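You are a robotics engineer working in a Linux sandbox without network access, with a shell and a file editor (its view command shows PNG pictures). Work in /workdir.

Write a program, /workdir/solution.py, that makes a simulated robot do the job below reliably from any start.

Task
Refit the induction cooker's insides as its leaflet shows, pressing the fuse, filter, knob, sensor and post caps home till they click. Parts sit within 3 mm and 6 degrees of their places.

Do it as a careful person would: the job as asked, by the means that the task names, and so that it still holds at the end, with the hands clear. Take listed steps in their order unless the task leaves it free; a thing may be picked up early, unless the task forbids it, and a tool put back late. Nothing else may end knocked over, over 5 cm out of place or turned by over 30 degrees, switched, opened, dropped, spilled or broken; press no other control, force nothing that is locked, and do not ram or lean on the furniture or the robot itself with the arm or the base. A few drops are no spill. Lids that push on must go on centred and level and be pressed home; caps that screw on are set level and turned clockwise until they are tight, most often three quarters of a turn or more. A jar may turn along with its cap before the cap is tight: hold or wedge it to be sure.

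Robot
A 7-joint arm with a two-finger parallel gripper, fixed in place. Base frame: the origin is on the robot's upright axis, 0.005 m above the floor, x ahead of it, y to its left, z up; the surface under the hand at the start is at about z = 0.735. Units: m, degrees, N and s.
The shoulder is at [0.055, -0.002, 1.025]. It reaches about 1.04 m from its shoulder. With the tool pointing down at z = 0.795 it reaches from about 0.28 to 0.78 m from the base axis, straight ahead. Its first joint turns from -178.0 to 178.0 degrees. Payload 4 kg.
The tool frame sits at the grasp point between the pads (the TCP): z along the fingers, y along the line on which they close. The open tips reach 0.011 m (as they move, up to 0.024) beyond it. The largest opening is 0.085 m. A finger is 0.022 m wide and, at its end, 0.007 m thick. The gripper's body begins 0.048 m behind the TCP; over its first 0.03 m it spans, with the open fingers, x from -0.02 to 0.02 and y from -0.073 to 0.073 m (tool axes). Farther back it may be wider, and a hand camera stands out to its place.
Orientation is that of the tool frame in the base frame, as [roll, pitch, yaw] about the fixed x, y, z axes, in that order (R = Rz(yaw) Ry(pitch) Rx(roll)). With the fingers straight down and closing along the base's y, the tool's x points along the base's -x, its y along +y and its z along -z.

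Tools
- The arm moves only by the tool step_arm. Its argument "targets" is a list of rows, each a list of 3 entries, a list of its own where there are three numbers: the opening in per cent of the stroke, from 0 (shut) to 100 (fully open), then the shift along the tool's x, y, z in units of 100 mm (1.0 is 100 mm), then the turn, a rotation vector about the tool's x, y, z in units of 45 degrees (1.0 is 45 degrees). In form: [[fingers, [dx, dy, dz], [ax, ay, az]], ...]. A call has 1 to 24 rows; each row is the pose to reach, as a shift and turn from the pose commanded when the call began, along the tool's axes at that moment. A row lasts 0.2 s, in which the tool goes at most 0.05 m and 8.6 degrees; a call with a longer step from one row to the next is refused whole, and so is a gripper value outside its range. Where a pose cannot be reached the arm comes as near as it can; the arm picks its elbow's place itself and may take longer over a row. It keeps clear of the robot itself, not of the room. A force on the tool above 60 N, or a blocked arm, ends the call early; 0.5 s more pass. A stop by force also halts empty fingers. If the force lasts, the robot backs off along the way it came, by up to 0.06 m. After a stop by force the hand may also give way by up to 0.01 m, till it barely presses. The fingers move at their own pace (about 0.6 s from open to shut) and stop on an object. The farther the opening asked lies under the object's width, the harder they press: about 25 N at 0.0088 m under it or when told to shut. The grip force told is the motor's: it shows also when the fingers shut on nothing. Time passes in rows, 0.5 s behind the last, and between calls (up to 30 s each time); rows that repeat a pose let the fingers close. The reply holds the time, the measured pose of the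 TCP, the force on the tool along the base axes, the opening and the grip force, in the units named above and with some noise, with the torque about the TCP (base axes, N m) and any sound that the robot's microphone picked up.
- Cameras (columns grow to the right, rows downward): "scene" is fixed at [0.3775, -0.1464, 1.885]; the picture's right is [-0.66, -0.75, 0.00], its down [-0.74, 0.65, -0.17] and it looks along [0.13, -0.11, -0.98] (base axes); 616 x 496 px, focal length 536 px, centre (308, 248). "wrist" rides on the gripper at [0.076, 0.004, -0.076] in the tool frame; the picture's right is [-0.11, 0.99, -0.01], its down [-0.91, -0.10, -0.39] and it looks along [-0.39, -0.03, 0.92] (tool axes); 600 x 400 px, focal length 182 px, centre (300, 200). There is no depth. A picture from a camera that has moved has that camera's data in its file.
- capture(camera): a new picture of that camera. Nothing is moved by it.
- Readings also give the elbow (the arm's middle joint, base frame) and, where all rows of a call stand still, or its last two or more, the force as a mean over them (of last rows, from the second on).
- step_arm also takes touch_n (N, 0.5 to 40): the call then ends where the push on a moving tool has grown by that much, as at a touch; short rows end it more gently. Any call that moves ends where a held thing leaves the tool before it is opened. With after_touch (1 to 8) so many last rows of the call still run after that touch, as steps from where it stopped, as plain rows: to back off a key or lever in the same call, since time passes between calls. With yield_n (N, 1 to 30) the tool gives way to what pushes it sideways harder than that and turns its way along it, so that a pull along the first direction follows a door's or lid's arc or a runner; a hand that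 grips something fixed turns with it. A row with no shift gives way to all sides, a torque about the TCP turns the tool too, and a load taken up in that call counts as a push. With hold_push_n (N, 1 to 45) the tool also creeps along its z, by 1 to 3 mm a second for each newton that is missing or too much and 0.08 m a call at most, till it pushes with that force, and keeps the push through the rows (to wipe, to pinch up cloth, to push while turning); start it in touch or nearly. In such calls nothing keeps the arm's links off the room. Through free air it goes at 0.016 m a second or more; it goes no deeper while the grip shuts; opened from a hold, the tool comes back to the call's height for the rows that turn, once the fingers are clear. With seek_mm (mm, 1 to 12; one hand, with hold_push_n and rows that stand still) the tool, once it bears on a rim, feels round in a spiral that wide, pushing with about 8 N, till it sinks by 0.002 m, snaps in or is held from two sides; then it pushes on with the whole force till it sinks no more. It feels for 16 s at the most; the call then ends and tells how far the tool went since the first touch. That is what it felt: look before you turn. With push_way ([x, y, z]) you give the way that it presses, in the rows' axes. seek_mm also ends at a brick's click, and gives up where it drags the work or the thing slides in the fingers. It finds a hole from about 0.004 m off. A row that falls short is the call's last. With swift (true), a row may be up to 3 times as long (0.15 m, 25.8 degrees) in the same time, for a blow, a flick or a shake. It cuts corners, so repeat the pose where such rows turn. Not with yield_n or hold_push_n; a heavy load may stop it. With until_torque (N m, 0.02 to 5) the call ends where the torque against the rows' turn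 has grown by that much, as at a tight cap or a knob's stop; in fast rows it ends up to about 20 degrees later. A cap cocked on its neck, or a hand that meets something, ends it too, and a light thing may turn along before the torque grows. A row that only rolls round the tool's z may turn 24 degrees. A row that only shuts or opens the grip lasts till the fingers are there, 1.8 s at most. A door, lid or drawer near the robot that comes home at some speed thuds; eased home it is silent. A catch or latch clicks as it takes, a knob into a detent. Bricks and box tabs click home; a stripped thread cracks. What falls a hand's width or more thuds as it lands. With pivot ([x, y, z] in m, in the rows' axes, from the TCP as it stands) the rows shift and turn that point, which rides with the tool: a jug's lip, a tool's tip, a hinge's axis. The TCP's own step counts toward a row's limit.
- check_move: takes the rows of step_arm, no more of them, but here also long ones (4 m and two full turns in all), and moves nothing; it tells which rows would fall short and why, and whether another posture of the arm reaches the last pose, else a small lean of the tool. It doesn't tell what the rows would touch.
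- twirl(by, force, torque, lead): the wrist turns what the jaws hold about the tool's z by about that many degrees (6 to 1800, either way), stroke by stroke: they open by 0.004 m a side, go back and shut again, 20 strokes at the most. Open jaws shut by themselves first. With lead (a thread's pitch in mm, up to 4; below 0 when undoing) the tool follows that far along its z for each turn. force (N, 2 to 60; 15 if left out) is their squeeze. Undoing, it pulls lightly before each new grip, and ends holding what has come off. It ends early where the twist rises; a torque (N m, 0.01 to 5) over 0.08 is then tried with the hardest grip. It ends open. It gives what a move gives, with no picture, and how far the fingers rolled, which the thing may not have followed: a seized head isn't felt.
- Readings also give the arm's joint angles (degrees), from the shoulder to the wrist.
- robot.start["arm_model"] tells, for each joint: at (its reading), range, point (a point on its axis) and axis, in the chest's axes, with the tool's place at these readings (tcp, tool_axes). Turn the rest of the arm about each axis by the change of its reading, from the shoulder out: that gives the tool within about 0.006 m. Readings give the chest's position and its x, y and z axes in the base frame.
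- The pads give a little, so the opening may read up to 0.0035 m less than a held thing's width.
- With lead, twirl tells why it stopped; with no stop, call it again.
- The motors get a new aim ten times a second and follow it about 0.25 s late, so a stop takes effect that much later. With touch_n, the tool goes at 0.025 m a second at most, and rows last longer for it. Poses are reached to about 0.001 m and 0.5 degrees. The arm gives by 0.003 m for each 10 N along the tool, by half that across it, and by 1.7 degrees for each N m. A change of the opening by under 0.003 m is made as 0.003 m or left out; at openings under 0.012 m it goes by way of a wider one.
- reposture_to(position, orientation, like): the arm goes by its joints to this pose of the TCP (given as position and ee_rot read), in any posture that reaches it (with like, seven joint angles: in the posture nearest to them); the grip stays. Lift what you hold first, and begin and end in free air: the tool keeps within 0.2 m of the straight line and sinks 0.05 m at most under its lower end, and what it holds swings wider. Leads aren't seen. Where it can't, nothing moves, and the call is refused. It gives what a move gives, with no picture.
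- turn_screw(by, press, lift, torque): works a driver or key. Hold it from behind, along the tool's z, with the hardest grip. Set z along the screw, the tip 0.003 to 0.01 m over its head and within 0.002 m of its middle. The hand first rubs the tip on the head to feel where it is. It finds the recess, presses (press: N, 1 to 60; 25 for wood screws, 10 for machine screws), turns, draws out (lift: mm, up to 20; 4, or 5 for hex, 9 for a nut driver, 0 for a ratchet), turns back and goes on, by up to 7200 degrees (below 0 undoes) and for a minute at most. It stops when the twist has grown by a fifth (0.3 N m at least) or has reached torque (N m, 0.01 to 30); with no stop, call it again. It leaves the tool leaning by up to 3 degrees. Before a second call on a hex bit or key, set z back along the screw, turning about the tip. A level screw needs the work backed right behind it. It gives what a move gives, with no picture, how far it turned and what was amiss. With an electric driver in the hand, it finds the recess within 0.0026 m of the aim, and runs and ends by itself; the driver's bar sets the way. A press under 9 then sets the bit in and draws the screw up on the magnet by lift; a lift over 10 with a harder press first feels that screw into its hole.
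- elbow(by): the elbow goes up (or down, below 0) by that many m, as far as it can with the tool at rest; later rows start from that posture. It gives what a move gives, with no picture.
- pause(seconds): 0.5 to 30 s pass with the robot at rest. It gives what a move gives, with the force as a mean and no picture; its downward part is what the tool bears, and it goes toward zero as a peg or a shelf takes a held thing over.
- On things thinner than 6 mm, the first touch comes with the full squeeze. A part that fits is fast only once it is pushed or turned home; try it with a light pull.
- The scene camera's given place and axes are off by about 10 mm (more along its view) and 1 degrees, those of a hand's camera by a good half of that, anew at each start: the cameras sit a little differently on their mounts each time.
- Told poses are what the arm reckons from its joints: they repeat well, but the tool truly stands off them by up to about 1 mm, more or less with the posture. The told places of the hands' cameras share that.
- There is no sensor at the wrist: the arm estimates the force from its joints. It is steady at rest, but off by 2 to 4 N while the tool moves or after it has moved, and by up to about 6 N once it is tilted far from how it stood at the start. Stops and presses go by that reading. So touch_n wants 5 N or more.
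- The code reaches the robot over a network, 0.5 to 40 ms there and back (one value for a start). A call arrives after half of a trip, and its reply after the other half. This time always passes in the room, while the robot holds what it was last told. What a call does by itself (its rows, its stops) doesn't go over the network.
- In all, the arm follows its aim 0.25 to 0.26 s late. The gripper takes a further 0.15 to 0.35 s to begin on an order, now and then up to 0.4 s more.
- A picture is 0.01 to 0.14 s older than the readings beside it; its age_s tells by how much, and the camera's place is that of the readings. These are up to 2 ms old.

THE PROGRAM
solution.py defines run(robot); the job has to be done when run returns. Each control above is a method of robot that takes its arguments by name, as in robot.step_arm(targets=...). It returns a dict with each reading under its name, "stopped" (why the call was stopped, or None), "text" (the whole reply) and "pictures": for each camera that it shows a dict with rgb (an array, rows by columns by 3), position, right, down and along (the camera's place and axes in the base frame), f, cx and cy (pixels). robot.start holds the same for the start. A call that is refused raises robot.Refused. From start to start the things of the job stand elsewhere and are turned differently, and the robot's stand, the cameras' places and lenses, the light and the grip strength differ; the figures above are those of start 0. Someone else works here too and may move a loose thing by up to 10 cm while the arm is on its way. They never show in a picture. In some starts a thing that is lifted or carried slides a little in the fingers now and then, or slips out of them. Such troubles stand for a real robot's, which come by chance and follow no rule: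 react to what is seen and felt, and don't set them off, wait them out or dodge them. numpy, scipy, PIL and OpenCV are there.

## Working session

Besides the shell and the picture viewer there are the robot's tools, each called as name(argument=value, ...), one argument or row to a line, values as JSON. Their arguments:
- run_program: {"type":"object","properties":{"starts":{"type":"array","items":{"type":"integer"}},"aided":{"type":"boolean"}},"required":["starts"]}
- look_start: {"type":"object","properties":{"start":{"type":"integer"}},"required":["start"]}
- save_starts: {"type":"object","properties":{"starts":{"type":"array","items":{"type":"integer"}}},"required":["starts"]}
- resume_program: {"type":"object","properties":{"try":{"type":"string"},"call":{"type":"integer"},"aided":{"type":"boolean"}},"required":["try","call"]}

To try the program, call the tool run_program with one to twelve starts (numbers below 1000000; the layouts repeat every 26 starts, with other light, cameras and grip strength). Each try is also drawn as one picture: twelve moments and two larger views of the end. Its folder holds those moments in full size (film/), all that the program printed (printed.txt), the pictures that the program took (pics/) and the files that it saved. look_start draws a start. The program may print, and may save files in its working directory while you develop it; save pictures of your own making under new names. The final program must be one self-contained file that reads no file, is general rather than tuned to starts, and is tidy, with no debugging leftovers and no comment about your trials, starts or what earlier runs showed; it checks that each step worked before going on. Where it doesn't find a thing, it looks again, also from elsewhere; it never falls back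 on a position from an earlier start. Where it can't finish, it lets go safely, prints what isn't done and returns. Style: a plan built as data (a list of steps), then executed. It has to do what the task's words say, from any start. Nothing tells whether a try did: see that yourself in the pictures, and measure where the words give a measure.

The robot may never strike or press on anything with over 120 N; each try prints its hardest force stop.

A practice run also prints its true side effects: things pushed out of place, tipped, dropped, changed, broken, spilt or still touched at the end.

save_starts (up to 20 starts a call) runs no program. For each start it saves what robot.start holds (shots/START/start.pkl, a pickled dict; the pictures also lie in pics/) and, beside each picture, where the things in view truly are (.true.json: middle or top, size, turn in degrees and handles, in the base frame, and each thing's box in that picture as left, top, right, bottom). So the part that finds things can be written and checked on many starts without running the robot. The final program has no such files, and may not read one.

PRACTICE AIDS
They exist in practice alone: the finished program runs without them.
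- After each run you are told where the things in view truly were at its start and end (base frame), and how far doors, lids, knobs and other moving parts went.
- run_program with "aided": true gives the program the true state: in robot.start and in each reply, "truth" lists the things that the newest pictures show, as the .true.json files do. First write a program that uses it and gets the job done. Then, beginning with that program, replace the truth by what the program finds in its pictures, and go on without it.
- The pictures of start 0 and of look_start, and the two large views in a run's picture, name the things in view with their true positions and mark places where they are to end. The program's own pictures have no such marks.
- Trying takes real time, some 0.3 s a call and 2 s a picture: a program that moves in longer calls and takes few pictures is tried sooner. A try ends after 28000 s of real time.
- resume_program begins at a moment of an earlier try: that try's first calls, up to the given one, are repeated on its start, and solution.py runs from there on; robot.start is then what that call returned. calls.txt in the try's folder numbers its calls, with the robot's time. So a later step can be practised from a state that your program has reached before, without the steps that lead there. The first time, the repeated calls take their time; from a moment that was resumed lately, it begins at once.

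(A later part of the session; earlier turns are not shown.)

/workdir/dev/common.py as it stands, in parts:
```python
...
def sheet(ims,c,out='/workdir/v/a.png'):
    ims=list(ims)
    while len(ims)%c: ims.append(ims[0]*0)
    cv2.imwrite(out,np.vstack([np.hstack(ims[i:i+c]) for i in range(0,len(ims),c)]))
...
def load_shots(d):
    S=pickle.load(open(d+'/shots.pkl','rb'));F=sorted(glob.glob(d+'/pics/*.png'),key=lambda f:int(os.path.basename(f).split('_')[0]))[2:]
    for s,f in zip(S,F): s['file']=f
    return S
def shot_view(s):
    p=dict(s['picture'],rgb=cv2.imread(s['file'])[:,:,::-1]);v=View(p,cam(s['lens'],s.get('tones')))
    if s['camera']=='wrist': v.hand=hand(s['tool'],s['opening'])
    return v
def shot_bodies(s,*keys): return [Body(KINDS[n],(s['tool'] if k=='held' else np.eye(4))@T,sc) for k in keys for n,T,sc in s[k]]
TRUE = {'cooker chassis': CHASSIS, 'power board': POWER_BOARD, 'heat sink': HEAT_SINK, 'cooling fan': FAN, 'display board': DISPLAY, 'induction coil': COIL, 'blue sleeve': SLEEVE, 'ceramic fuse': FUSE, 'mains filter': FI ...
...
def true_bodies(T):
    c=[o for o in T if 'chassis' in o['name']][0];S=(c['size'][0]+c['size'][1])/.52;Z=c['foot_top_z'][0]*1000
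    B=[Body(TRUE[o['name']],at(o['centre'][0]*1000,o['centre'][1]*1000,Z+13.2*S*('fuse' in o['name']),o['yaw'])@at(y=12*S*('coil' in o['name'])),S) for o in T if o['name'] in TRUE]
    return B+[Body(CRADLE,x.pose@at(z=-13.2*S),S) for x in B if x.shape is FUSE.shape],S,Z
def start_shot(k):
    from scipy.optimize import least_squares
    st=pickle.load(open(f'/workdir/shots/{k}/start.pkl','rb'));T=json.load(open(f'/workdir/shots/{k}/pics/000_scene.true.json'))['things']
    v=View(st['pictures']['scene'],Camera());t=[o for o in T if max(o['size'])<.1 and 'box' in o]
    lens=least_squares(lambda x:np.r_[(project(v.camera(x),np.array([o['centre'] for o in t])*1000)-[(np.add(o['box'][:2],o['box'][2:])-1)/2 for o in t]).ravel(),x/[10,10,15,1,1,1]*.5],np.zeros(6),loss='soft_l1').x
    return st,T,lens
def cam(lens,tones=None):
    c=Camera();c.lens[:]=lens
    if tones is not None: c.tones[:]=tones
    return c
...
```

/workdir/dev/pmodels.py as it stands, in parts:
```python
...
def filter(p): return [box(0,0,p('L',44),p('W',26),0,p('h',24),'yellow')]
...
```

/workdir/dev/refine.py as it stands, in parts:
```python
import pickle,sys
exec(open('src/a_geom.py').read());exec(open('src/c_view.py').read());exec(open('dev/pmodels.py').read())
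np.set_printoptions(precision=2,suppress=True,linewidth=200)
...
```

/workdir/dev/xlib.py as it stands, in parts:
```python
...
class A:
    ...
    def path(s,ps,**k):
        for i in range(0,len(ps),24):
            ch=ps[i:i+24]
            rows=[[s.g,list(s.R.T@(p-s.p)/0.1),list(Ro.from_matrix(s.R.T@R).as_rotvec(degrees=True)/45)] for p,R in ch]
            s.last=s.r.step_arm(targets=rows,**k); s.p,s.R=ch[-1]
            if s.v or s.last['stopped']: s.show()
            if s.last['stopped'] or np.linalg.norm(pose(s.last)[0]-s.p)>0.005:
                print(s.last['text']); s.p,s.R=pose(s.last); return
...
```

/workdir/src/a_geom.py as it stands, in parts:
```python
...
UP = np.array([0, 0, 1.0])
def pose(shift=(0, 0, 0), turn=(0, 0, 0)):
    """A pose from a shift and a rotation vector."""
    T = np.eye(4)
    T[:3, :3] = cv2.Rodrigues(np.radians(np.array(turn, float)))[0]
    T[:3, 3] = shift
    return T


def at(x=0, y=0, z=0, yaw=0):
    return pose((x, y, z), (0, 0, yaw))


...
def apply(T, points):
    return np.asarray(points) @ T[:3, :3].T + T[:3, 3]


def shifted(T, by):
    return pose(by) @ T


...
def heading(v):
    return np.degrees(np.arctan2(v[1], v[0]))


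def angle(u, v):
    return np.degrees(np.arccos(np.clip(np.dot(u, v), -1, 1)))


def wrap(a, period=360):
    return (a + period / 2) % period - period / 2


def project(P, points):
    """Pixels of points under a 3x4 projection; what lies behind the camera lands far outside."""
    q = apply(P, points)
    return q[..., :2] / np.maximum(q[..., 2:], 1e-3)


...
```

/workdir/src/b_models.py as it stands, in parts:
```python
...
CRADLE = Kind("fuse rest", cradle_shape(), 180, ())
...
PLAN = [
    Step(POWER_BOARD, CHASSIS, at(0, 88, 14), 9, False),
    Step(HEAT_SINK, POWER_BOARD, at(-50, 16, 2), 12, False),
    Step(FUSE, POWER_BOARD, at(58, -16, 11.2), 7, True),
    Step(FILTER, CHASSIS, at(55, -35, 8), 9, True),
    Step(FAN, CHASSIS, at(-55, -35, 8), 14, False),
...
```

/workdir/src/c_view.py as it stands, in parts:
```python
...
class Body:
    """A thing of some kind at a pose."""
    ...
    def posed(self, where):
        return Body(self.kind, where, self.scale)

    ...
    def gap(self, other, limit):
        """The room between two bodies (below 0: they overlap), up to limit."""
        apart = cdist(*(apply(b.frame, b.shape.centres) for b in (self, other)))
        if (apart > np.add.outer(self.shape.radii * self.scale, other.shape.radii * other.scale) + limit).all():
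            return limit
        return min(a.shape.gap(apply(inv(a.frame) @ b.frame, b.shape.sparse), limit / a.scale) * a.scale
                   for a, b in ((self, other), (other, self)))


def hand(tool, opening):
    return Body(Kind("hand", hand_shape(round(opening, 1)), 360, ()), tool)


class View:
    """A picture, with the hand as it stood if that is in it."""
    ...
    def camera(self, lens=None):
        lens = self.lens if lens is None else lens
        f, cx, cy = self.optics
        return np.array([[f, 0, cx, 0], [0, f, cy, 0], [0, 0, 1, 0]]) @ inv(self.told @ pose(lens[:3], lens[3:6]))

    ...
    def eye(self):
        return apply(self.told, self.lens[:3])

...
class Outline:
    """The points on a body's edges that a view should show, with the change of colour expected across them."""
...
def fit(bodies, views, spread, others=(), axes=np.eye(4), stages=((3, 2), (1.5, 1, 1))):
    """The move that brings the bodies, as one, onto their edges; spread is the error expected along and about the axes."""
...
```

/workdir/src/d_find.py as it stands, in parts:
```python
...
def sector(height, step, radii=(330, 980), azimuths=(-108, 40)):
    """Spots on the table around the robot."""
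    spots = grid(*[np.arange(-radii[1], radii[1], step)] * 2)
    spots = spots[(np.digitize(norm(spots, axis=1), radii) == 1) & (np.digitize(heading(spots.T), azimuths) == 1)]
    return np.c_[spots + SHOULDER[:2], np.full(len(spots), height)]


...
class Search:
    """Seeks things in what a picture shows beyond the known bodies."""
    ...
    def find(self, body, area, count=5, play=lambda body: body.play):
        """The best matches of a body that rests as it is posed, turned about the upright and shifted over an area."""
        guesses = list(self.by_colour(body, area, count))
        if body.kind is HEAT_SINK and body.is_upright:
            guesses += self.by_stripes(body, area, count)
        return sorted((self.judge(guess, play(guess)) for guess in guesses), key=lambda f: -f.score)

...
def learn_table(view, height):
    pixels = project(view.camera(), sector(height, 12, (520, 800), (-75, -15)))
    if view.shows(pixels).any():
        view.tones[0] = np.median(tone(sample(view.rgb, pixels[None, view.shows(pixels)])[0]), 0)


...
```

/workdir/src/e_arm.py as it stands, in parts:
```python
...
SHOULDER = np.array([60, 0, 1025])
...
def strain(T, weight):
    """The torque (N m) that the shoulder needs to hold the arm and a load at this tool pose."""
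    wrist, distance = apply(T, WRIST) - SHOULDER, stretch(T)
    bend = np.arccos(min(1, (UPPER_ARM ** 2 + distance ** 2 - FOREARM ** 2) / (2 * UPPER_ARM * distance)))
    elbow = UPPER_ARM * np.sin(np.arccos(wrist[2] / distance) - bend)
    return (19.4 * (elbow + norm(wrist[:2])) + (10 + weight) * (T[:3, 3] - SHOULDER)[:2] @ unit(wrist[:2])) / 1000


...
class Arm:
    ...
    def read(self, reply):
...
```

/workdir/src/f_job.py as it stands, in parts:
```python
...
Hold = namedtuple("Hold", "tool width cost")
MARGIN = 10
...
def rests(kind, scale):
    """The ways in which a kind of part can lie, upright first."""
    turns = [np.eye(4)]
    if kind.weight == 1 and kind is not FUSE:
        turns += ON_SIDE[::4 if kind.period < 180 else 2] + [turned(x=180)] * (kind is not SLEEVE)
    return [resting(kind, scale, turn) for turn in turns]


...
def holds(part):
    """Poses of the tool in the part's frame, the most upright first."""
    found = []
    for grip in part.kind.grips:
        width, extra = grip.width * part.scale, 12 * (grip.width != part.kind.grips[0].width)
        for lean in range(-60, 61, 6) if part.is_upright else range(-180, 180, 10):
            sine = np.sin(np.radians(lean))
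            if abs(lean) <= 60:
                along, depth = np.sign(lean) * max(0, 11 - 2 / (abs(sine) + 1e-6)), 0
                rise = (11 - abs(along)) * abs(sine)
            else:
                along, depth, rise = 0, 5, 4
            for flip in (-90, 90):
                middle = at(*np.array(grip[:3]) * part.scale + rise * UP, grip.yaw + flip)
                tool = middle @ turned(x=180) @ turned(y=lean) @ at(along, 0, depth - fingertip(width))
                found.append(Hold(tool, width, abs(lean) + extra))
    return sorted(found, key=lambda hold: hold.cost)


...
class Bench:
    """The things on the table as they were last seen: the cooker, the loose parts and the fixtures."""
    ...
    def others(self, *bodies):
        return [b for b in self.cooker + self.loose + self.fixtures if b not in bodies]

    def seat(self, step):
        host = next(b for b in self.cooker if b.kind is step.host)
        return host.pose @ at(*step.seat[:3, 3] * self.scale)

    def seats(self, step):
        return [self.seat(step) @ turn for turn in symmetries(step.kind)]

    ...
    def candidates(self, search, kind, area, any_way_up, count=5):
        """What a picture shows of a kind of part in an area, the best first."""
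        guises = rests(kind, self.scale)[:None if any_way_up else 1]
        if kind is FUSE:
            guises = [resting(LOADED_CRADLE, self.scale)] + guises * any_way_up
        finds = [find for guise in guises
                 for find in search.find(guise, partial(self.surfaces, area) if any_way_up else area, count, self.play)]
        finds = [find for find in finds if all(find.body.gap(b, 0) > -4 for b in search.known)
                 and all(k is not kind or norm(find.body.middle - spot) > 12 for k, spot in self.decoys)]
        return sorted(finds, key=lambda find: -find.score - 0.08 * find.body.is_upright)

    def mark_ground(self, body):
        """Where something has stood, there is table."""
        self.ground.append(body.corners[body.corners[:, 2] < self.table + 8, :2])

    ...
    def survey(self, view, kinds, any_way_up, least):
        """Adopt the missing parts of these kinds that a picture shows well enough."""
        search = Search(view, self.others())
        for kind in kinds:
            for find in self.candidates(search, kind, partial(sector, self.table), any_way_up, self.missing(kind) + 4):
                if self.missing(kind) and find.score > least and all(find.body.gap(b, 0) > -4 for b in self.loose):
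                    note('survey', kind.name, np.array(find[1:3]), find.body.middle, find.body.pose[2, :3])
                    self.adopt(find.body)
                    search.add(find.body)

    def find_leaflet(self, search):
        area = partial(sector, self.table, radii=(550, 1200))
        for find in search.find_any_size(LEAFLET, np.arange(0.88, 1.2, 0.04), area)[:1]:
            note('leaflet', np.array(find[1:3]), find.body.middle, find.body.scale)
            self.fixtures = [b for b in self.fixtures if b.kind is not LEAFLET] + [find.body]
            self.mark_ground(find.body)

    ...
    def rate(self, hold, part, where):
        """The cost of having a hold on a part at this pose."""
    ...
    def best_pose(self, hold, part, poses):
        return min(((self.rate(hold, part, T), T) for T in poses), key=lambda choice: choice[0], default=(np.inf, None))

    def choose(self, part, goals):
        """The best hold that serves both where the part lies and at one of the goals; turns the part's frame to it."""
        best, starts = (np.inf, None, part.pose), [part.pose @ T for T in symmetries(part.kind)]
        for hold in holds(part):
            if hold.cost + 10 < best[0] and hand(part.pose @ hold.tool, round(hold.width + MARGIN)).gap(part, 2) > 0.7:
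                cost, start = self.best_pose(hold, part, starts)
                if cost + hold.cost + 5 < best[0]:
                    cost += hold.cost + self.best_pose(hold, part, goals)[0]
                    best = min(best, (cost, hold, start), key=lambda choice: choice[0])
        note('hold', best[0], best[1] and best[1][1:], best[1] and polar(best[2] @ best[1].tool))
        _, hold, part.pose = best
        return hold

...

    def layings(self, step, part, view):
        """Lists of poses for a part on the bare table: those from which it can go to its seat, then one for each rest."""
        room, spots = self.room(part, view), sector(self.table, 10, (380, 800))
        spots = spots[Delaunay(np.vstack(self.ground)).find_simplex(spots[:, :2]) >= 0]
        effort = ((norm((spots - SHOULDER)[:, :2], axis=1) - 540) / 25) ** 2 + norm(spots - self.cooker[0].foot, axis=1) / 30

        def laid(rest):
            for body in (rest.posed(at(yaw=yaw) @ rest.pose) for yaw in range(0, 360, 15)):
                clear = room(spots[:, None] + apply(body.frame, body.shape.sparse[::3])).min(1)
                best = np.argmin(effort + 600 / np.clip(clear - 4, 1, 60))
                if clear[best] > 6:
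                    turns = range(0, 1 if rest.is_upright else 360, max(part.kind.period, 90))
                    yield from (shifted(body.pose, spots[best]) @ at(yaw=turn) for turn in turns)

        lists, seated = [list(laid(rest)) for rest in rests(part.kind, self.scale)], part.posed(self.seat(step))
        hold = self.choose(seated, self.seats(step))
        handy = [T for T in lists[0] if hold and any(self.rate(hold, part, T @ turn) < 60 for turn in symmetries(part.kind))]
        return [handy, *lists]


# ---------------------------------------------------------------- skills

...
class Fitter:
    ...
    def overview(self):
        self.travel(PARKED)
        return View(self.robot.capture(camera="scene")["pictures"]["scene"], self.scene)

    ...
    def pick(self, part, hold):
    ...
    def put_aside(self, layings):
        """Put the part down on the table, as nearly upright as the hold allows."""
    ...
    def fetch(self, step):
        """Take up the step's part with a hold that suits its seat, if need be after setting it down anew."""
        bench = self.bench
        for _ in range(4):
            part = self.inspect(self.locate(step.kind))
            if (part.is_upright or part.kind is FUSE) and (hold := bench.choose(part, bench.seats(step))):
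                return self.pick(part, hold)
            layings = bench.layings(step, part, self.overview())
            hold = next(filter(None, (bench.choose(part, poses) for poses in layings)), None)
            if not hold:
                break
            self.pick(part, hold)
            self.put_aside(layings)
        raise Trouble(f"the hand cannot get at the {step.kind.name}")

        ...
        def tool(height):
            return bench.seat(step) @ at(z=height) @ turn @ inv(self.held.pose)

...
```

```bash
cd /workdir && export OMP_NUM_THREADS=1 && python3 - <<'E'
exec(open('/workdir/dev/common.py').read())
S=load_shots('runs/016_start8');s=[x for x in S if x['camera']=='scene'][2]
im=cv2.imread(s['file']);cv2.imwrite('v/a.png',cv2.resize(im,None,fx=1.8,fy=1.8,interpolation=cv2.INTER_CUBIC))
for b in shot_bodies(s,'cooker','loose','fixtures'): print(b.kind.name,b.middle,'az %.0f r %.0f yaw %.0f'%(heading(b.middle-SHOULDER),norm((b.middle-SHOULDER)[:2]),heading(b.pose[:,0])))
E
sed -n 20,50p runs/016_start8/log.txt
```

```text
chassis [ 435.11 -446.32  766.99] az -50 r 583 yaw -141
coil [ 276.15 -651.27  744.07] az -72 r 686 yaw -151
display board [ 543.62 -164.04  744.83] az -19 r 511 yaw -137
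fan [ 685.49 -108.11  744.19] az -10 r 635 yaw 38
filter [ 766.82 -163.95  747.42] az -13 r 726 yaw 21
fuse [ 625.56 -189.95  748.83] az -19 r 597 yaw 92
heat sink [ 660.32 -271.54  748.02] az -24 r 659 yaw 45
knob [  95.47 -645.18  742.56] az -87 r 646 yaw 12
sleeve [ 261.   -486.21  749.59] az -68 r 526 yaw -0
sleeve [ 658.18 -476.77  749.59] az -39 r 765 yaw -0
sleeve [ 583.69 -260.66  749.59] az -26 r 585 yaw -0
post cap [ 199.96 -537.88  742.56] az -75 r 556 yaw -0
post cap [ 142.92 -521.69  742.56] az -81 r 528 yaw 0
post cap [ 220.08 -461.61  742.56] az -71 r 489 yaw 9
heat sensor [ 139.85 -581.07  744.29] az -82 r 587 yaw 12
power board [ 779.37 -318.12  749.37] az -24 r 787 yaw 69
leaflet [ 773.55 -590.93  875.39] az -40 r 926 yaw -143
fuse rest [ 625.56 -189.95  741.59] az -19 r 597 yaw 92
[25 27] survey heat sensor [0.84 0.71] [ 139.85 -581.07  744.29] [-0.  0.  1.]
[25 27] ===== power board
[30 27] inspect [0.79 0.59] [ 0.4  -0.4   0.05] [-0. -0.  1.]
[30 28] hold inf None None
[33 29] hold 20.259 (np.float64(56.201122480348225), 0) [-51.14 679.22 776.76 -89.45  -0.01   0.09]
[33 29] hold inf None None
[33 29] hold 40.159 (np.float64(32.423724507893205), 30) [-22.98 763.64 768.75   2.34   0.73 -17.99]
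[37 29] track [ 779.49 -318.06  749.43] 0.540
[40 29] track [ 779.73 -318.    749.5 ] 0.574
[43 29] track [ 779.83 -318.07  749.6 ] 0.485
[44 29] width 32.500 32.424
[47 29] aside [-26.15 743.43 768.32  -3.85  -1.21 -17.96] [-0. -0.  1.]
[52 29]    >> step_arm {'touch_n': 8} stopped in row 20:  {}
[53 29] lowered [ 0.19 -0.5   0.28] 3.000
[59 30] inspect [0.78 0.56] [-0.34 -0.58  0.07] [-0. -0.  1.]
[59 30] hold inf None None
[62 31] hold 20.259 (np.float64(56.201122480348225), 0) [-51.14 679.22 776.76 -89.45  -0.01   0.09]
[62 31] hold inf None None
[62 31] hold 34.197 (np.float64(32.423724507893205), 24) [-26.2  742.59 768.29  -3.8   -0.8  -11.98]
[66 31] track [ 739.63 -350.61  749.46] 0.536
[69 31] track [ 740.   -350.52  749.57] 0.498
[72 32] track [ 740.26 -350.47  749.7 ] 0.465
[73 32] width 32.500 32.424
[76 32] aside [-26.15 742.55 767.81  -3.85  -0.81 -11.98] [ 0. -0.  1.]
[81 32]    >> step_arm {'touch_n': 8} stopped in row 21:  {}
[82 32] lowered [0.85 0.16 0.59] 3.000
[88 32] inspect [0.78 0.57] [0.69 0.34 0.06] [-0. -0.  1.]
[88 32] hold inf None None
[91 33] hold 20.259 (np.float64(56.201122480348225), 0) [-51.14 679.22 776.76 -89.45  -0.01   0.09]
[91 33] hold inf None None
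[91 33] hold 34.365 (np.float64(32.423724507893205), 24) [-26.1  743.14 768.28  -3.99  -0.83 -11.97]
```

View /workdir/v/a.png

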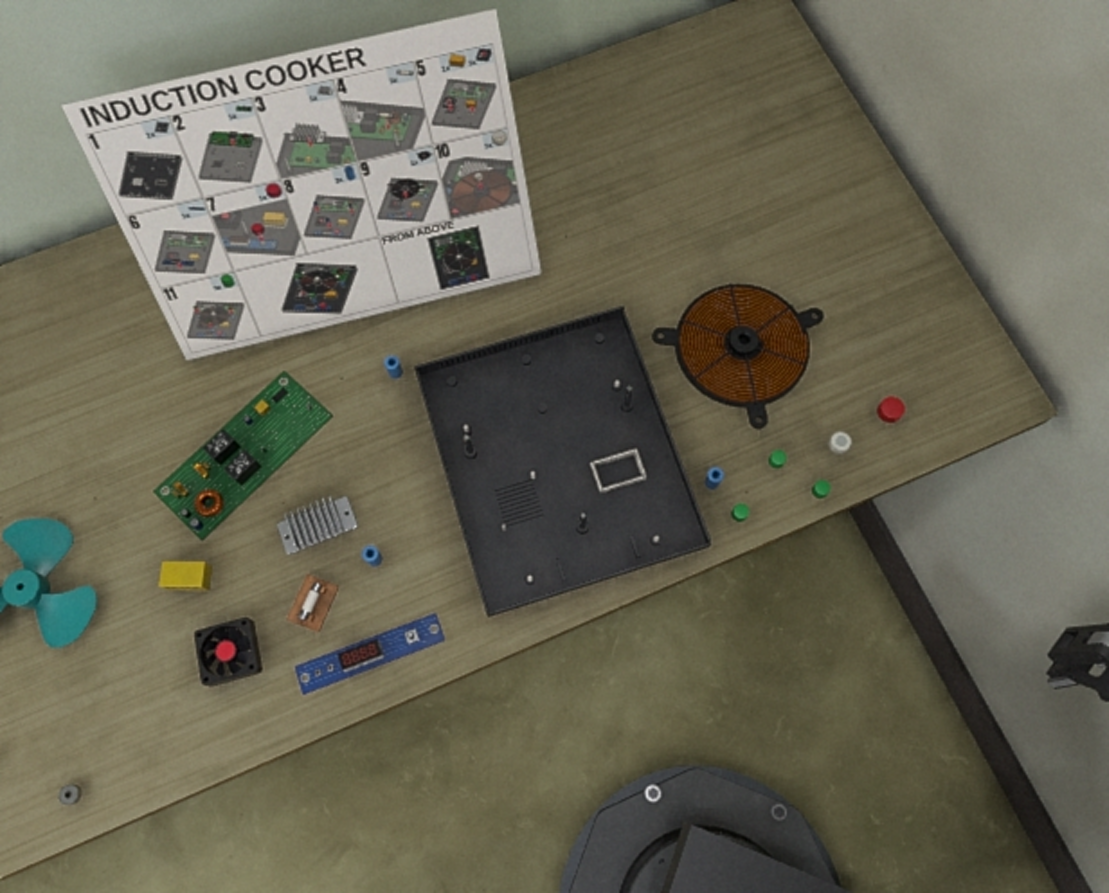

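```bash
cd /workdir && export OMP_NUM_THREADS=1 && python3 - <<'E'
import re
p='src/c_view.py';s=open(p).read()
s=s.replace('''                   for a, b in ((self, other), (other, self)))

''','''                   for a, b in ((self, other), (other, self)))

    def overlaps(self, other):
        return self.gap(other, 0) < -4 or (self.kind is other.kind and norm(self.middle - other.middle) < 12)

''',1)
open(p,'w').write(s)
p='src/f_job.py';s=open(p).read()
s=s.replace("if all(find.body.gap(b, 0) > -4 for b in search.known)\n","if not any(map(find.body.overlaps, search.known))\n")
s=s.replace("find.score > least and all(find.body.gap(b, 0) > -4 for b in self.loose):","find.score > least and not any(map(find.body.overlaps, search.known)):")
a=s.index("    def layings(self");b=s.index("# ---------------------------------------------------------------- skills")
s=s[:a]+'''    def laid(self, rest, room):
        """For each turn about the upright, a good pose on the bare table for a part that rests so."""
        spots = sector(self.table, 10, (380, 820))
        spots = spots[Delaunay(np.vstack(self.ground)).find_simplex(spots[:, :2]) >= 0]
        radii = norm((spots - SHOULDER)[:, :2], axis=1)
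        effort = ((radii - 540) / 25) ** 2 + norm(spots - self.cooker[0].foot, axis=1) / 30
        poses = []
        for body in (rest.posed(at(yaw=yaw) @ rest.pose) for yaw in range(0, 360, 15)):
            clear = room(spots[:, None] + apply(body.frame, body.shape.sparse[::3])).min(1)
            best = np.argmin(effort + 600 / np.clip(clear - 4, 1e-3, 60))
            if clear[best] > 6:
                turns = range(0, 1 if rest.is_upright else 360, max(rest.kind.period, 90))
                poses += [shifted(body.pose, spots[best]) @ at(yaw=turn) for turn in turns]
        return poses

    def layings(self, step, part, view):
        """Lists of poses on the table for a part; the more easily it goes on from there to its seat, the earlier."""
        room = self.room(part, view)
        upright, *fallen = rests(part.kind, self.scale)
        poses, goals = self.laid(upright, room), self.seats(step)
        for _ in range(2):
            onward = [(hold.cost + self.best_pose(hold, part, goals)[0], hold) for hold in holds(upright)]
            costs = [min([np.inf] + [cost + self.rate(hold, part, T) for cost, hold in onward if cost < np.inf])
                     for T in poses]
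            for limit in (50, 70, 100, np.inf):
                yield (goals := [T for T, cost in zip(poses, costs) if cost < limit])
        yield poses
        for rest in fallen:
            yield self.laid(rest, room)


'''+s[b:]
s=s.replace('''                found.append(Hold(tool, width, abs(lean) + extra))
''','''                if hand(tool, round(width + MARGIN)).gap(part.posed(np.eye(4)), 2) > 0.7:
                    found.append(Hold(tool, width, abs(lean) + extra))
''')
s=s.replace("            if hold.cost + 10 < best[0] and hand(part.pose @ hold.tool, round(hold.width + MARGIN)).gap(part, 2) > 0.7:","            if hold.cost + 10 < best[0]:")
s=s.replace('''            layings = bench.layings(step, part, self.overview())
            hold = next(filter(None, (bench.choose(part, poses) for poses in layings)), None)
            if not hold:
                break
            self.pick(part, hold)
            self.put_aside(layings)
''','''            for poses in bench.layings(step, part, self.overview()):
                if hold := bench.choose(part, poses):
                    self.pick(part, hold)
                    self.put_aside([poses])
                    break
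''')
open(p,'w').write(s)
open('dev/t5.py','w').write('''exec(open('/workdir/dev/common.py').read())
LAST=[0]
def note(*a): LAST[0]=a
for k in map(int,sys.argv[1:]):
    st,T,lens=start_shot(k);v=View(st['pictures']['scene'],cam(lens));B,S,Z=true_bodies(T);learn_table(v,Z);t=time.time()
    d=sorted(glob.glob('runs/0[1-9]?_start%d'%k))
    if d and os.path.exists(d[-1]+'/shots.pkl'):
        s=[x for x in load_shots(d[-1]) if x['camera']=='scene']
        if s and s[0]['truth']: s[0]['lens']=lens;v=shot_view(s[0]);B,S,Z=true_bodies(s[0]['truth']);learn_table(v,Z)
    b=Bench();b.table,b.scale=Z,S;b.cooker=B[:1];b.loose=[x for x in B[1:] if x.kind is not CRADLE];b.fixtures=[x for x in B if x.kind is CRADLE];b.find_leaflet(Search(v,B[:1]))
    for x in B: b.mark_ground(x)
    line='%d:'%k
    for step in PLAN:
        p=next((x for x in b.loose if x.kind is step.kind),None)
        if p is not None:
            for n in range(3):
                h=b.choose(p,b.seats(step));c=LAST[0][1]
                if h: break
                for i,L in enumerate(b.layings(step,p,v)):
                    h=b.choose(p,L)
                    if h: break
                line+=' %s stage(list %d/%d cost %.0f)'%(step.kind.name,i,len(L),LAST[0][1])
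                if h: p.pose=b.best_pose(h,p,L)[1];line+=' r%.0f gap %.0f'%(norm((p.foot-SHOULDER)[:2]),min(p.gap(o,50) for o in b.others(p)))
            if c>70 or n: line+=' %s %.0f/%.0f'%(step.kind.name,c,h.cost if h else -1)+(' strain %.1f'%strain(p.pose@h.tool,p.kind.weight*S**3) if h and p.kind.weight>1 else '')
            b.loose.remove(p)
        b.cooker.append(Body(step.kind,b.seat(step),S))
    print(line,'%.0fs'%(time.time()-t),flush=True)
''')
E
python3 dev/t5.py 8 11 2 10 & python3 dev/t5.py 23 24 5 7; wait
```

```text
8: power board stage(list 0/17 cost 41) r734 gap 20 power board 39/12 strain 31.7 fuse 82/30 19s
23: fuse 91/0 coil stage(list 0/10 cost 50) r733 gap 27 coil 49/36 strain 32.8 25s
11: power board stage(list 0/24 cost 66) r648 gap 17 power board 21/0 strain 27.5 fuse 92/30 20s
24: power board stage(list 0/10 cost 31) r717 gap 13 power board 45/24 strain 30.8 fuse 94/36 18s
2: fuse 163/30 12s
5: fuse 133/30 coil 100/60 strain 33.9 17s
10: power board 71/42 strain 31.4 fuse 136/30 coil 126/42 strain 35.0 15s
7: fuse 93/36 coil 86/60 strain 33.4 22s
```

```bash
cd /workdir && for k in 10 2; do echo "--- $k"; awk '/===== coil/{c=1} /===== heat sensor/{c=0} c' runs/016_start$k/log.txt | cut -c1-170; done
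```

```text
--- 10
[406 44] ===== coil
[411 44] inspect [0.69 0.46] [-0.77 -0.88  0.01] [0. 0. 1.]
[411 45] hold 124.614 (np.float64(31.989624169631625), 42) [-66.45 771.04 769.08 -62.52 -37.26 -19.38]
[414 45] track [ 369.68 -724.36  743.43] 0.452
[417 45] track [ 369.41 -724.46  743.43] 0.468
[420 45] track [ 369.49 -724.41  743.42] 0.454
[421 45] width 32.000 31.990
[429 45] held -0.657 4.901 0.238 0.475 31.500 (array([ 0.05, -0.55,  0.29]), 1)
[429 45] TROUBLE the coil has slid in the fingers
[433 47] hold 17.371 (np.float64(31.989624169631625), 6) [-44.04 685.92 814.87   7.17   0.96  -6.1 ]
[433 47] aside [-27.01 477.15 769.19  56.89  35.35 -23.06] [0. 0. 1.]
[438 47]    >> step_arm {'touch_n': 8} stopped in row 21:  {}
[439 47] lowered [-0.09  0.13  0.61] 2.800
[445 47] inspect [0.8  0.49] [0.75 0.21 0.01] [0. 0. 1.]
[445 48] hold 17.094 (np.float64(31.989624169631625), 6) [-26.03 480.11 768.72  -6.39  -0.67  -5.96]
[448 48] track [ 490.66 -199.91  743.45] 0.534
[451 48] track [ 490.47 -199.9   743.48] 0.514
[454 48] track [ 490.42 -200.01  743.49] 0.465
[455 48] width 31.500 31.990
[462 48] held -0.224 0.170 0.257 0.476 31.500 (array([-0.96, -0.07, -0.57]), 1)
[462 48] cooker [0.01 0.31 0.09] -0.069 0.612
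[465 48] held -0.105 0.021 0.252 0.476 31.500 (array([-1.22,  0.21,  0.04]), 0)
[465 48] cooker [-0.19  0.04  0.08] 0.013 0.609
[468 48]    >> step_arm {'touch_n': 8} stopped in row 8:  {}
[469 48] lowered [ 0.45  0.63 13.78] 1.300
[472 48] held -0.330 0.401 0.247 0.476 31.500 (array([-1.57,  0.68,  0.05]), 0)
[472 49] cooker [-0.03 -0.07  0.01] 0.004 0.617
[475 49]    >> step_arm {'touch_n': 8} stopped in row 9:  {}
[476 49] lowered [-0.26  0.44 14.41] 0.300
[479 49] held 0.080 0.630 0.244 0.476 31.500 (array([-1.62,  0.4 ,  0.15]), 1)
[479 49] cooker [-0.25  0.14  0.09] 0.026 0.615
[482 49]    >> step_arm {'touch_n': 8} stopped in row 8:  {}
[483 49] lowered [ 0.61 -0.53 13.77] 3.000
[486 49] held 0.480 0.464 0.233 0.476 31.500 (array([-1.12,  0.78,  0.06]), 1)
[486 49] TROUBLE the coil has slid in the fingers
[491 51] hold 18.568 (np.float64(31.989624169631625), 6) [-44.05 685.27 815.13   7.15   1.19  -6.13]
[491 51] aside [-26.06 480.13 768.41  -4.25  -0.43  -5.89] [-0.  0.  1.]
[496 51]    >> step_arm {'touch_n': 8} stopped in row 21:  {}
[497 51] lowered [ 0.19 -0.35  0.29] 0.800
[503 51] inspect [0.8  0.49] [-0.46 -0.6   0.02] [0. 0. 1.]
[503 51] hold 17.477 (np.float64(31.989624169631625), 6) [-26.1  480.35 768.73  -0.23  -0.03  -6.  ]
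[506 51] track [ 489.7  -200.49  743.45] 0.523
[509 51] track [ 489.72 -200.47  743.48] 0.526
[512 51] track [ 489.64 -200.52  743.49] 0.474
[513 51] width 31.500 31.990
[520 52] held -0.034 0.031 0.415 0.482 31.500 (array([-0.71, -0.5 ,  0.19]), 1)
[520 52] cooker [ 0.29 -0.19 -0.02] 0.029 0.622
[523 52] held -0.347 0.096 0.391 0.482 31.500 (array([-0.84, -0.41, -0.51]), 1)
[523 52] cooker [-0.32  0.06 -0.05] -0.021 0.608
[526 52]    >> step_arm {'touch_n': 8} stopped in row 19:  {}
[527 52] lowered [ 0.85 -0.28 -0.11] 3.800
[531 52] cooker [0.14 0.11 0.3 ] 0.008 0.611
[531 52] seated [ 0.31 -0.42 -0.78] 2.405 0.429 0.415
--- 2
[426 42] ===== coil
[431 42] inspect [0.8  0.52] [-0.98 -1.43 -0.  ] [ 0. -0.  1.]
[431 43] hold 42.059 (np.float64(30.83347231035195), 30) [-73.98 775.2  784.83  -9.12  -4.76 -29.62]
[434 43] track [ 284.16 -743.23  758.12] 0.586
[437 43] track [ 284.22 -743.35  758.09] 0.571
[440 43] track [ 284.13 -743.43  758.07] 0.546
[441 43] width 30.400 30.833
[449 43] held -0.520 0.175 0.218 0.554 30.400 (array([-0.26, -0.94, -0.69]), 1)
[449 43] TROUBLE the coil has slid in the fingers
[453 44] hold 11.570 (np.float64(30.83347231035195), 0) [-56.31 635.82 826.69  -2.99   0.27   0.  ]
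[453 44] aside [-24.11 514.96 785.15  24.05  12.11 -27.57] [ 0. -0.  1.]
[458 44]    >> step_arm {'touch_n': 8} stopped in row 21:  {}
[459 44] lowered [0.66 0.04 0.25] 2.300
[465 45] inspect [0.86 0.62] [ 1.2   0.15 -0.01] [ 0. -0.  1.]
[465 45] hold 11.516 (np.float64(30.83347231035195), 0) [-23.81 521.29 782.45  -7.81  -0.     0.  ]
[468 45] track [ 530.81 -200.12  758.13] 0.560
[471 45] track [ 530.95 -200.02  758.15] 0.517
[474 45] track [ 530.96 -199.97  758.16] 0.442
[475 45] width 30.700 30.833
[482 45] held 0.051 0.161 0.364 0.441 30.700 (array([-0.29,  0.49, -0.12]), 0)
[482 45] cooker [ 0.1  -0.27  0.33] -0.003 0.509
[485 45] held -0.091 0.355 0.363 0.441 30.700 (array([-0.12, -0.64, -0.54]), 0)
[485 46] cooker [-0.24 -0.1   0.1 ] 0.029 0.504
[488 46]    >> step_arm {'touch_n': 8} stopped in row 18:  {}
[489 46] lowered [ 0.51 -0.13 -0.19] 3.500
[493 46] cooker [ 0.17  0.02 -0.16] -0.016 0.507
[493 46] seated [ 0.51 -0.31 -0.45] 1.256 0.467 0.458
```

```bash
cd /workdir && export OMP_NUM_THREADS=1 && cat > dev/ovf.py <<'E'
exec(open('/workdir/dev/common.py').read())
# ovf.py run call... : whole pictures with all overlays
S={s['call']:s for s in load_shots(sys.argv[1])};ims=[];K=1.5
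for c in map(int,sys.argv[2:]):
    s=S[min(S,key=lambda k:abs(k-c))];v=shot_view(s);B=shot_bodies(s,'held','loose','cooker','fixtures')
    im=cv2.resize((255*(v.rgb[:,:,::-1]/255)**.7).astype(np.uint8),None,fx=K,fy=K,interpolation=cv2.INTER_CUBIC)
    for b in B:
        o=Outline(b,v,[x for x in B if x is not b],3)
        for u in (project(v.camera()@b.frame,o.points)+.5)*K: im[int(u[1]),int(u[0])]=(255,0,255) if s['held'] and b is B[0] else (0,255,255)
    im=im[::-1,::-1].copy() if s['camera']=='wrist' else cv2.resize(im,(900,600));cv2.putText(im,str(s['call']),(5,15),0,.5,(0,255,255));ims.append(im)
    if s['held']: print([(o['name'],o['centre'],o['yaw'],o['tilt']) for o in s['truth'] or [] if TRUE.get(o['name']) is B[0].kind],B[0].middle,heading(B[0].pose[:,0]))
sheet(ims,2)
E
python3 dev/ovf.py runs/016_start10 457 465 429 523
```

```text
[('induction coil', [0.49, -0.2, 0.743], -167.0, 0)] [ 490.55 -199.97  743.49] -167.48454466572582
[('induction coil', [0.549, -0.466, 0.811], -154.0, 0)] [ 550.2  -466.26  811.18] -156.8426653609945
[('induction coil', [0.55, -0.466, 0.818], -160.0, 1)] [ 550.15 -466.58  818.18] -157.20769413520807
[('induction coil', [0.549, -0.466, 0.811], -157.0, 1)] [ 549.67 -466.71  810.58] -156.8775098325265
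```

View /workdir/v/a.png

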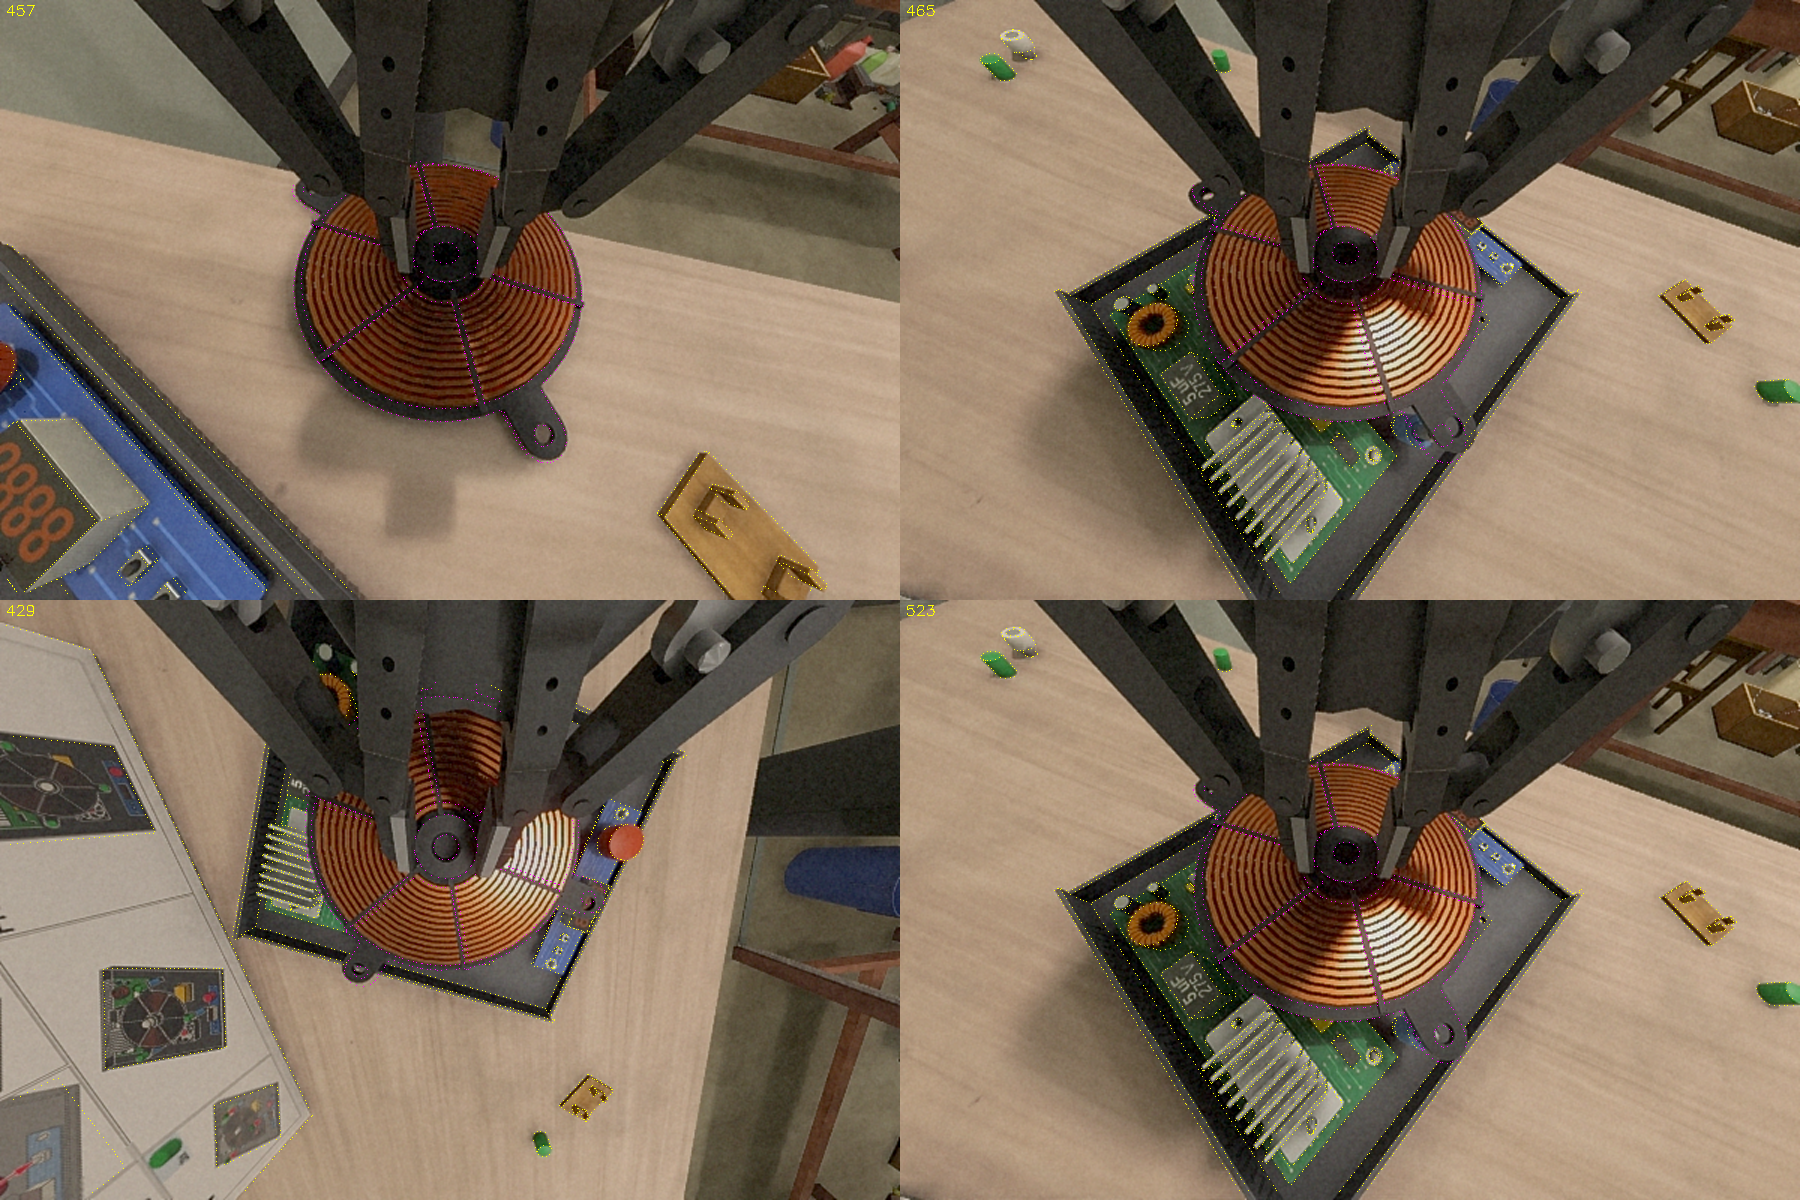

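```bash
cd /workdir && export OMP_NUM_THREADS=1 && grep -n "overlaps" src/*.py && cat > dev/t7.py <<'E'
exec(open('/workdir/dev/common.py').read())
# in-hand fits of the coil and the boards against the truth
for d in sorted(glob.glob('runs/01[0-9]_start*')):
    if not os.path.exists(d+'/shots.pkl'): continue
    for s in load_shots(d):
        if s['camera']!='wrist' or not s['held'] or s['held'][0][0]!=sys.argv[1] or 'file' not in s: continue
        v=shot_view(s);B=shot_bodies(s,'held','loose','cooker','fixtures');p=B[0];tool=s['tool']
        o=[o for o in s['truth'] or [] if TRUE.get(o['name']) is p.kind]
        if not o: continue
        o=o[0];axes=at(yaw=heading(tool[:,1])-90)
        m0,s0=fit([p],[v],(.01,.01,3,.01,3,.01),B[1:],tool)
        m,s1=fit([p],[v],(.5,.01,1.2,.01,2,4),B[1:],axes,stages=((5,4,3),(2,1.5,1,1)));q=p.posed(m@p.pose)
        c=np.array(o['centre'])*1000
        print(d[5:],s['call'],'lean %2.0f'%angle(-UP,tool[:3,2]),'yaw err %5.1f -> %5.1f'%(wrap(o['yaw']-heading(p.pose[:,0])),wrap(o['yaw']-heading(q.pose[:,0]))),'sup %.2f -> %.2f'%(s0,s1),'tilt %.1f (%d)'%(angle(UP,q.pose[:3,2]),o['tilt']),(c-p.middle)@axes[:3,:3],(c-q.middle)@axes[:3,:3])
E
python3 dev/t7.py coil
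```

```text
src/c_view.py:85:    def overlaps(self, other):
src/f_job.py:109:        finds = [find for find in finds if not any(map(find.body.overlaps, search.known))
src/f_job.py:134:                if self.missing(kind) and find.score > least and not any(map(find.body.overlaps, search.known)):
010_start12 382 lean 61 yaw err   1.3 ->  -0.4 sup 0.26 -> 0.31 tilt 1.6 (1) [0.91 0.14 0.9 ] [2.24 0.14 1.56]
010_start12 385 lean 60 yaw err   1.3 ->  -0.5 sup 0.25 -> 0.29 tilt 3.9 (0) [1.22 0.5  1.21] [ 1.59  0.5  -1.79]
010_start12 391 lean 61 yaw err   0.6 ->  -0.8 sup 0.26 -> 0.30 tilt 3.9 (0) [ 1.61 -0.15  1.2 ] [ 2.41 -0.15 -1.29]
010_start3 380 lean  6 yaw err   0.1 ->   0.4 sup 0.42 -> 0.36 tilt 2.5 (0) [ 0.22 -0.36 -0.57] [-2.77 -0.36  3.74]
010_start3 383 lean  6 yaw err  -0.4 ->  -0.1 sup 0.43 -> 0.37 tilt 2.2 (0) [-0.13 -0.   -0.5 ] [-3.08  0.    3.68]
010_start3 389 lean  6 yaw err   0.1 ->   0.4 sup 0.43 -> 0.39 tilt 2.0 (0) [-0.54 -0.77 -0.43] [-3.51 -0.76  3.8 ]
010_start4 399 lean 24 yaw err   0.3 ->   0.3 sup 0.40 -> 0.40 tilt 1.2 (0) [-2.34 -0.13 -1.18] [-4.07 -0.14  0.73]
010_start4 402 lean 24 yaw err   0.3 ->   0.3 sup 0.37 -> 0.39 tilt 0.9 (1) [-1.54 -0.24 -0.88] [-3.38 -0.25  1.25]
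010_start4 408 lean 24 yaw err  -0.4 ->  -0.6 sup 0.36 -> 0.39 tilt 0.2 (1) [-1.97  0.16 -0.97] [-3.54  0.15  1.23]
010_start6 400 lean 12 yaw err  -0.7 ->  -0.6 sup 0.45 -> 0.45 tilt 0.2 (0) [0.31 0.42 0.22] [0.34 0.4  0.35]
010_start6 403 lean 12 yaw err  -0.3 ->   0.0 sup 0.42 -> 0.43 tilt 0.4 (0) [0.43 0.31 0.14] [0.04 0.29 0.81]
010_start6 409 lean 12 yaw err  -0.3 ->   0.1 sup 0.40 -> 0.46 tilt 0.6 (0) [0.49 0.2  0.13] [0.4  0.2  0.57]
013_start11 396 lean  0 yaw err   0.2 ->   0.3 sup 0.42 -> 0.42 tilt 0.5 (0) [0.31 0.01 0.28] [0.4  0.01 0.62]
013_start11 401 lean  0 yaw err  -0.6 ->  -0.7 sup 0.45 -> 0.44 tilt 0.2 (0) [0.48 0.37 0.19] [0.35 0.37 0.46]
013_start11 404 lean  0 yaw err  -0.6 ->  -0.7 sup 0.44 -> 0.44 tilt 0.3 (0) [ 0.7  -0.53  0.24] [ 0.52 -0.53  0.54]
013_start12 403 lean 48 yaw err  -0.1 ->  -0.3 sup 0.53 -> 0.55 tilt 0.1 (0) [0.44 0.03 0.36] [0.59 0.04 0.24]
013_start12 409 lean 49 yaw err   0.5 ->   0.3 sup 0.48 -> 0.49 tilt 0.9 (0) [ 0.63 -0.05  0.35] [ 1.07 -0.05  1.21]
013_start12 412 lean 48 yaw err   0.6 ->   0.3 sup 0.46 -> 0.48 tilt 1.2 (0) [ 0.83 -0.72  0.1 ] [ 1.17 -0.72  0.4 ]
013_start12 436 lean  0 yaw err   0.5 ->   0.5 sup 0.43 -> 0.44 tilt 0.7 (0) [-0.02 -0.34  0.48] [-0.39 -0.34  0.82]
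013_start12 441 lean  0 yaw err   0.5 ->   0.4 sup 0.45 -> 0.46 tilt 0.3 (1) [ 0.04 -0.07  0.81] [ 0.34 -0.07 -0.08]
013_start12 444 lean  1 yaw err   0.5 ->   0.4 sup 0.43 -> 0.43 tilt 0.6 (1) [0.28 0.04 0.22] [0.57 0.05 0.58]
013_start23 434 lean 30 yaw err   0.9 ->   0.9 sup 0.53 -> 0.53 tilt 0.8 (0) [-0.12 -2.28 -0.18] [-0.17 -2.3   0.22]
013_start23 461 lean  6 yaw err   0.5 ->   0.7 sup 0.47 -> 0.49 tilt 0.2 (0) [ 1.63  0.53 -0.33] [ 1.86  0.52 -0.18]
013_start23 466 lean  6 yaw err   0.9 ->   0.9 sup 0.41 -> 0.39 tilt 1.6 (0) [-0.18 -1.49 -0.24] [-2.11 -1.5   2.57]
013_start23 469 lean  6 yaw err   0.9 ->   0.8 sup 0.41 -> 0.39 tilt 1.6 (0) [-0.4  -1.41 -0.21] [-2.39 -1.42  2.7 ]
016_start10 423 lean 42 yaw err  -0.1 ->  -0.1 sup 0.45 -> 0.46 tilt 0.0 (0) [-0.69  0.02 -0.42] [-0.93  0.03 -0.22]
016_start10 429 lean 42 yaw err  -2.8 ->  -0.5 sup 0.24 -> 0.42 tilt 0.1 (1) [-0.24 -0.55 -0.18] [ 0.13 -0.55  1.87]
016_start10 457 lean  6 yaw err   0.5 ->   0.3 sup 0.46 -> 0.47 tilt 0.5 (0) [ 0.44  0.33 -0.49] [ 0.44  0.34 -0.73]
016_start10 462 lean  7 yaw err   2.9 ->  -0.3 sup 0.26 -> 0.40 tilt 1.5 (1) [ 1.01 -0.07  0.46] [-0.09 -0.08  1.15]
016_start10 465 lean  6 yaw err   2.8 ->  -0.4 sup 0.25 -> 0.41 tilt 1.0 (0) [ 1.21  0.21 -0.18] [0.24 0.2  0.22]
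016_start10 472 lean  6 yaw err   2.9 ->  -0.4 sup 0.25 -> 0.39 tilt 0.9 (0) [ 1.55  0.68 -0.21] [0.16 0.67 0.52]
016_start10 479 lean  6 yaw err   3.9 ->   0.5 sup 0.24 -> 0.39 tilt 0.7 (1) [ 1.6   0.4  -0.32] [0.28 0.39 0.46]
016_start10 486 lean  6 yaw err   3.9 ->   0.5 sup 0.23 -> 0.38 tilt 0.3 (1) [ 1.11  0.78 -0.17] [0.   0.77 1.42]
016_start10 515 lean  6 yaw err   0.4 ->   0.3 sup 0.48 -> 0.48 tilt 0.4 (0) [ 0.87 -0.49 -0.49] [ 0.76 -0.48 -0.86]
016_start10 520 lean  7 yaw err  -0.1 ->  -0.4 sup 0.42 -> 0.42 tilt 0.7 (1) [ 0.68 -0.5  -0.26] [ 0.44 -0.5  -0.32]
016_start10 523 lean  6 yaw err  -0.1 ->  -0.4 sup 0.39 -> 0.41 tilt 0.7 (1) [ 0.89 -0.41  0.42] [ 0.38 -0.41  0.36]
016_start2 443 lean 30 yaw err  -1.0 ->  -0.7 sup 0.43 -> 0.47 tilt 0.7 (0) [-0.51 -0.78  1.03] [-0.61 -0.76  0.34]
016_start2 449 lean 30 yaw err  -1.6 ->  -0.7 sup 0.22 -> 0.33 tilt 0.6 (1) [ 0.57 -0.94  0.46] [ 0.22 -0.93  4.42]
016_start2 477 lean  0 yaw err  -0.3 ->  -0.2 sup 0.43 -> 0.44 tilt 0.2 (0) [-0.05 -0.17  0.84] [-0.15 -0.17  0.72]
016_start2 482 lean  0 yaw err  -0.5 ->  -0.3 sup 0.36 -> 0.38 tilt 0.5 (0) [0.29 0.49 0.11] [0.26 0.49 0.23]
016_start2 485 lean  0 yaw err  -0.5 ->  -0.5 sup 0.36 -> 0.37 tilt 0.5 (0) [ 0.12 -0.64  0.55] [-0.18 -0.63  0.72]
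016_start24 475 lean 30 yaw err   0.0 ->  -0.1 sup 0.46 -> 0.46 tilt 0.2 (0) [0.31 0.13 0.46] [0.2  0.14 0.49]
016_start24 480 lean 30 yaw err  -0.0 ->  -0.1 sup 0.42 -> 0.43 tilt 0.6 (0) [0.41 0.34 0.24] [0.57 0.35 0.83]
016_start24 483 lean 30 yaw err  -0.5 ->  -0.4 sup 0.46 -> 0.42 tilt 2.9 (0) [ 0.48 -0.33  0.73] [ 0.41 -0.32  4.23]
016_start5 412 lean 60 yaw err  -0.2 ->   0.1 sup 0.41 -> 0.46 tilt 0.0 (0) [ 0.14  0.34 -0.92] [2.08 0.35 0.99]
016_start5 419 lean 61 yaw err  -0.0 ->   0.2 sup 0.44 -> 0.47 tilt 1.0 (1) [ 0.67 -0.43  2.68] [ 2.05 -0.44  2.32]
016_start5 422 lean 61 yaw err  -0.0 ->   0.3 sup 0.45 -> 0.49 tilt 1.0 (1) [0.87 0.08 1.32] [2.01 0.08 2.33]
```

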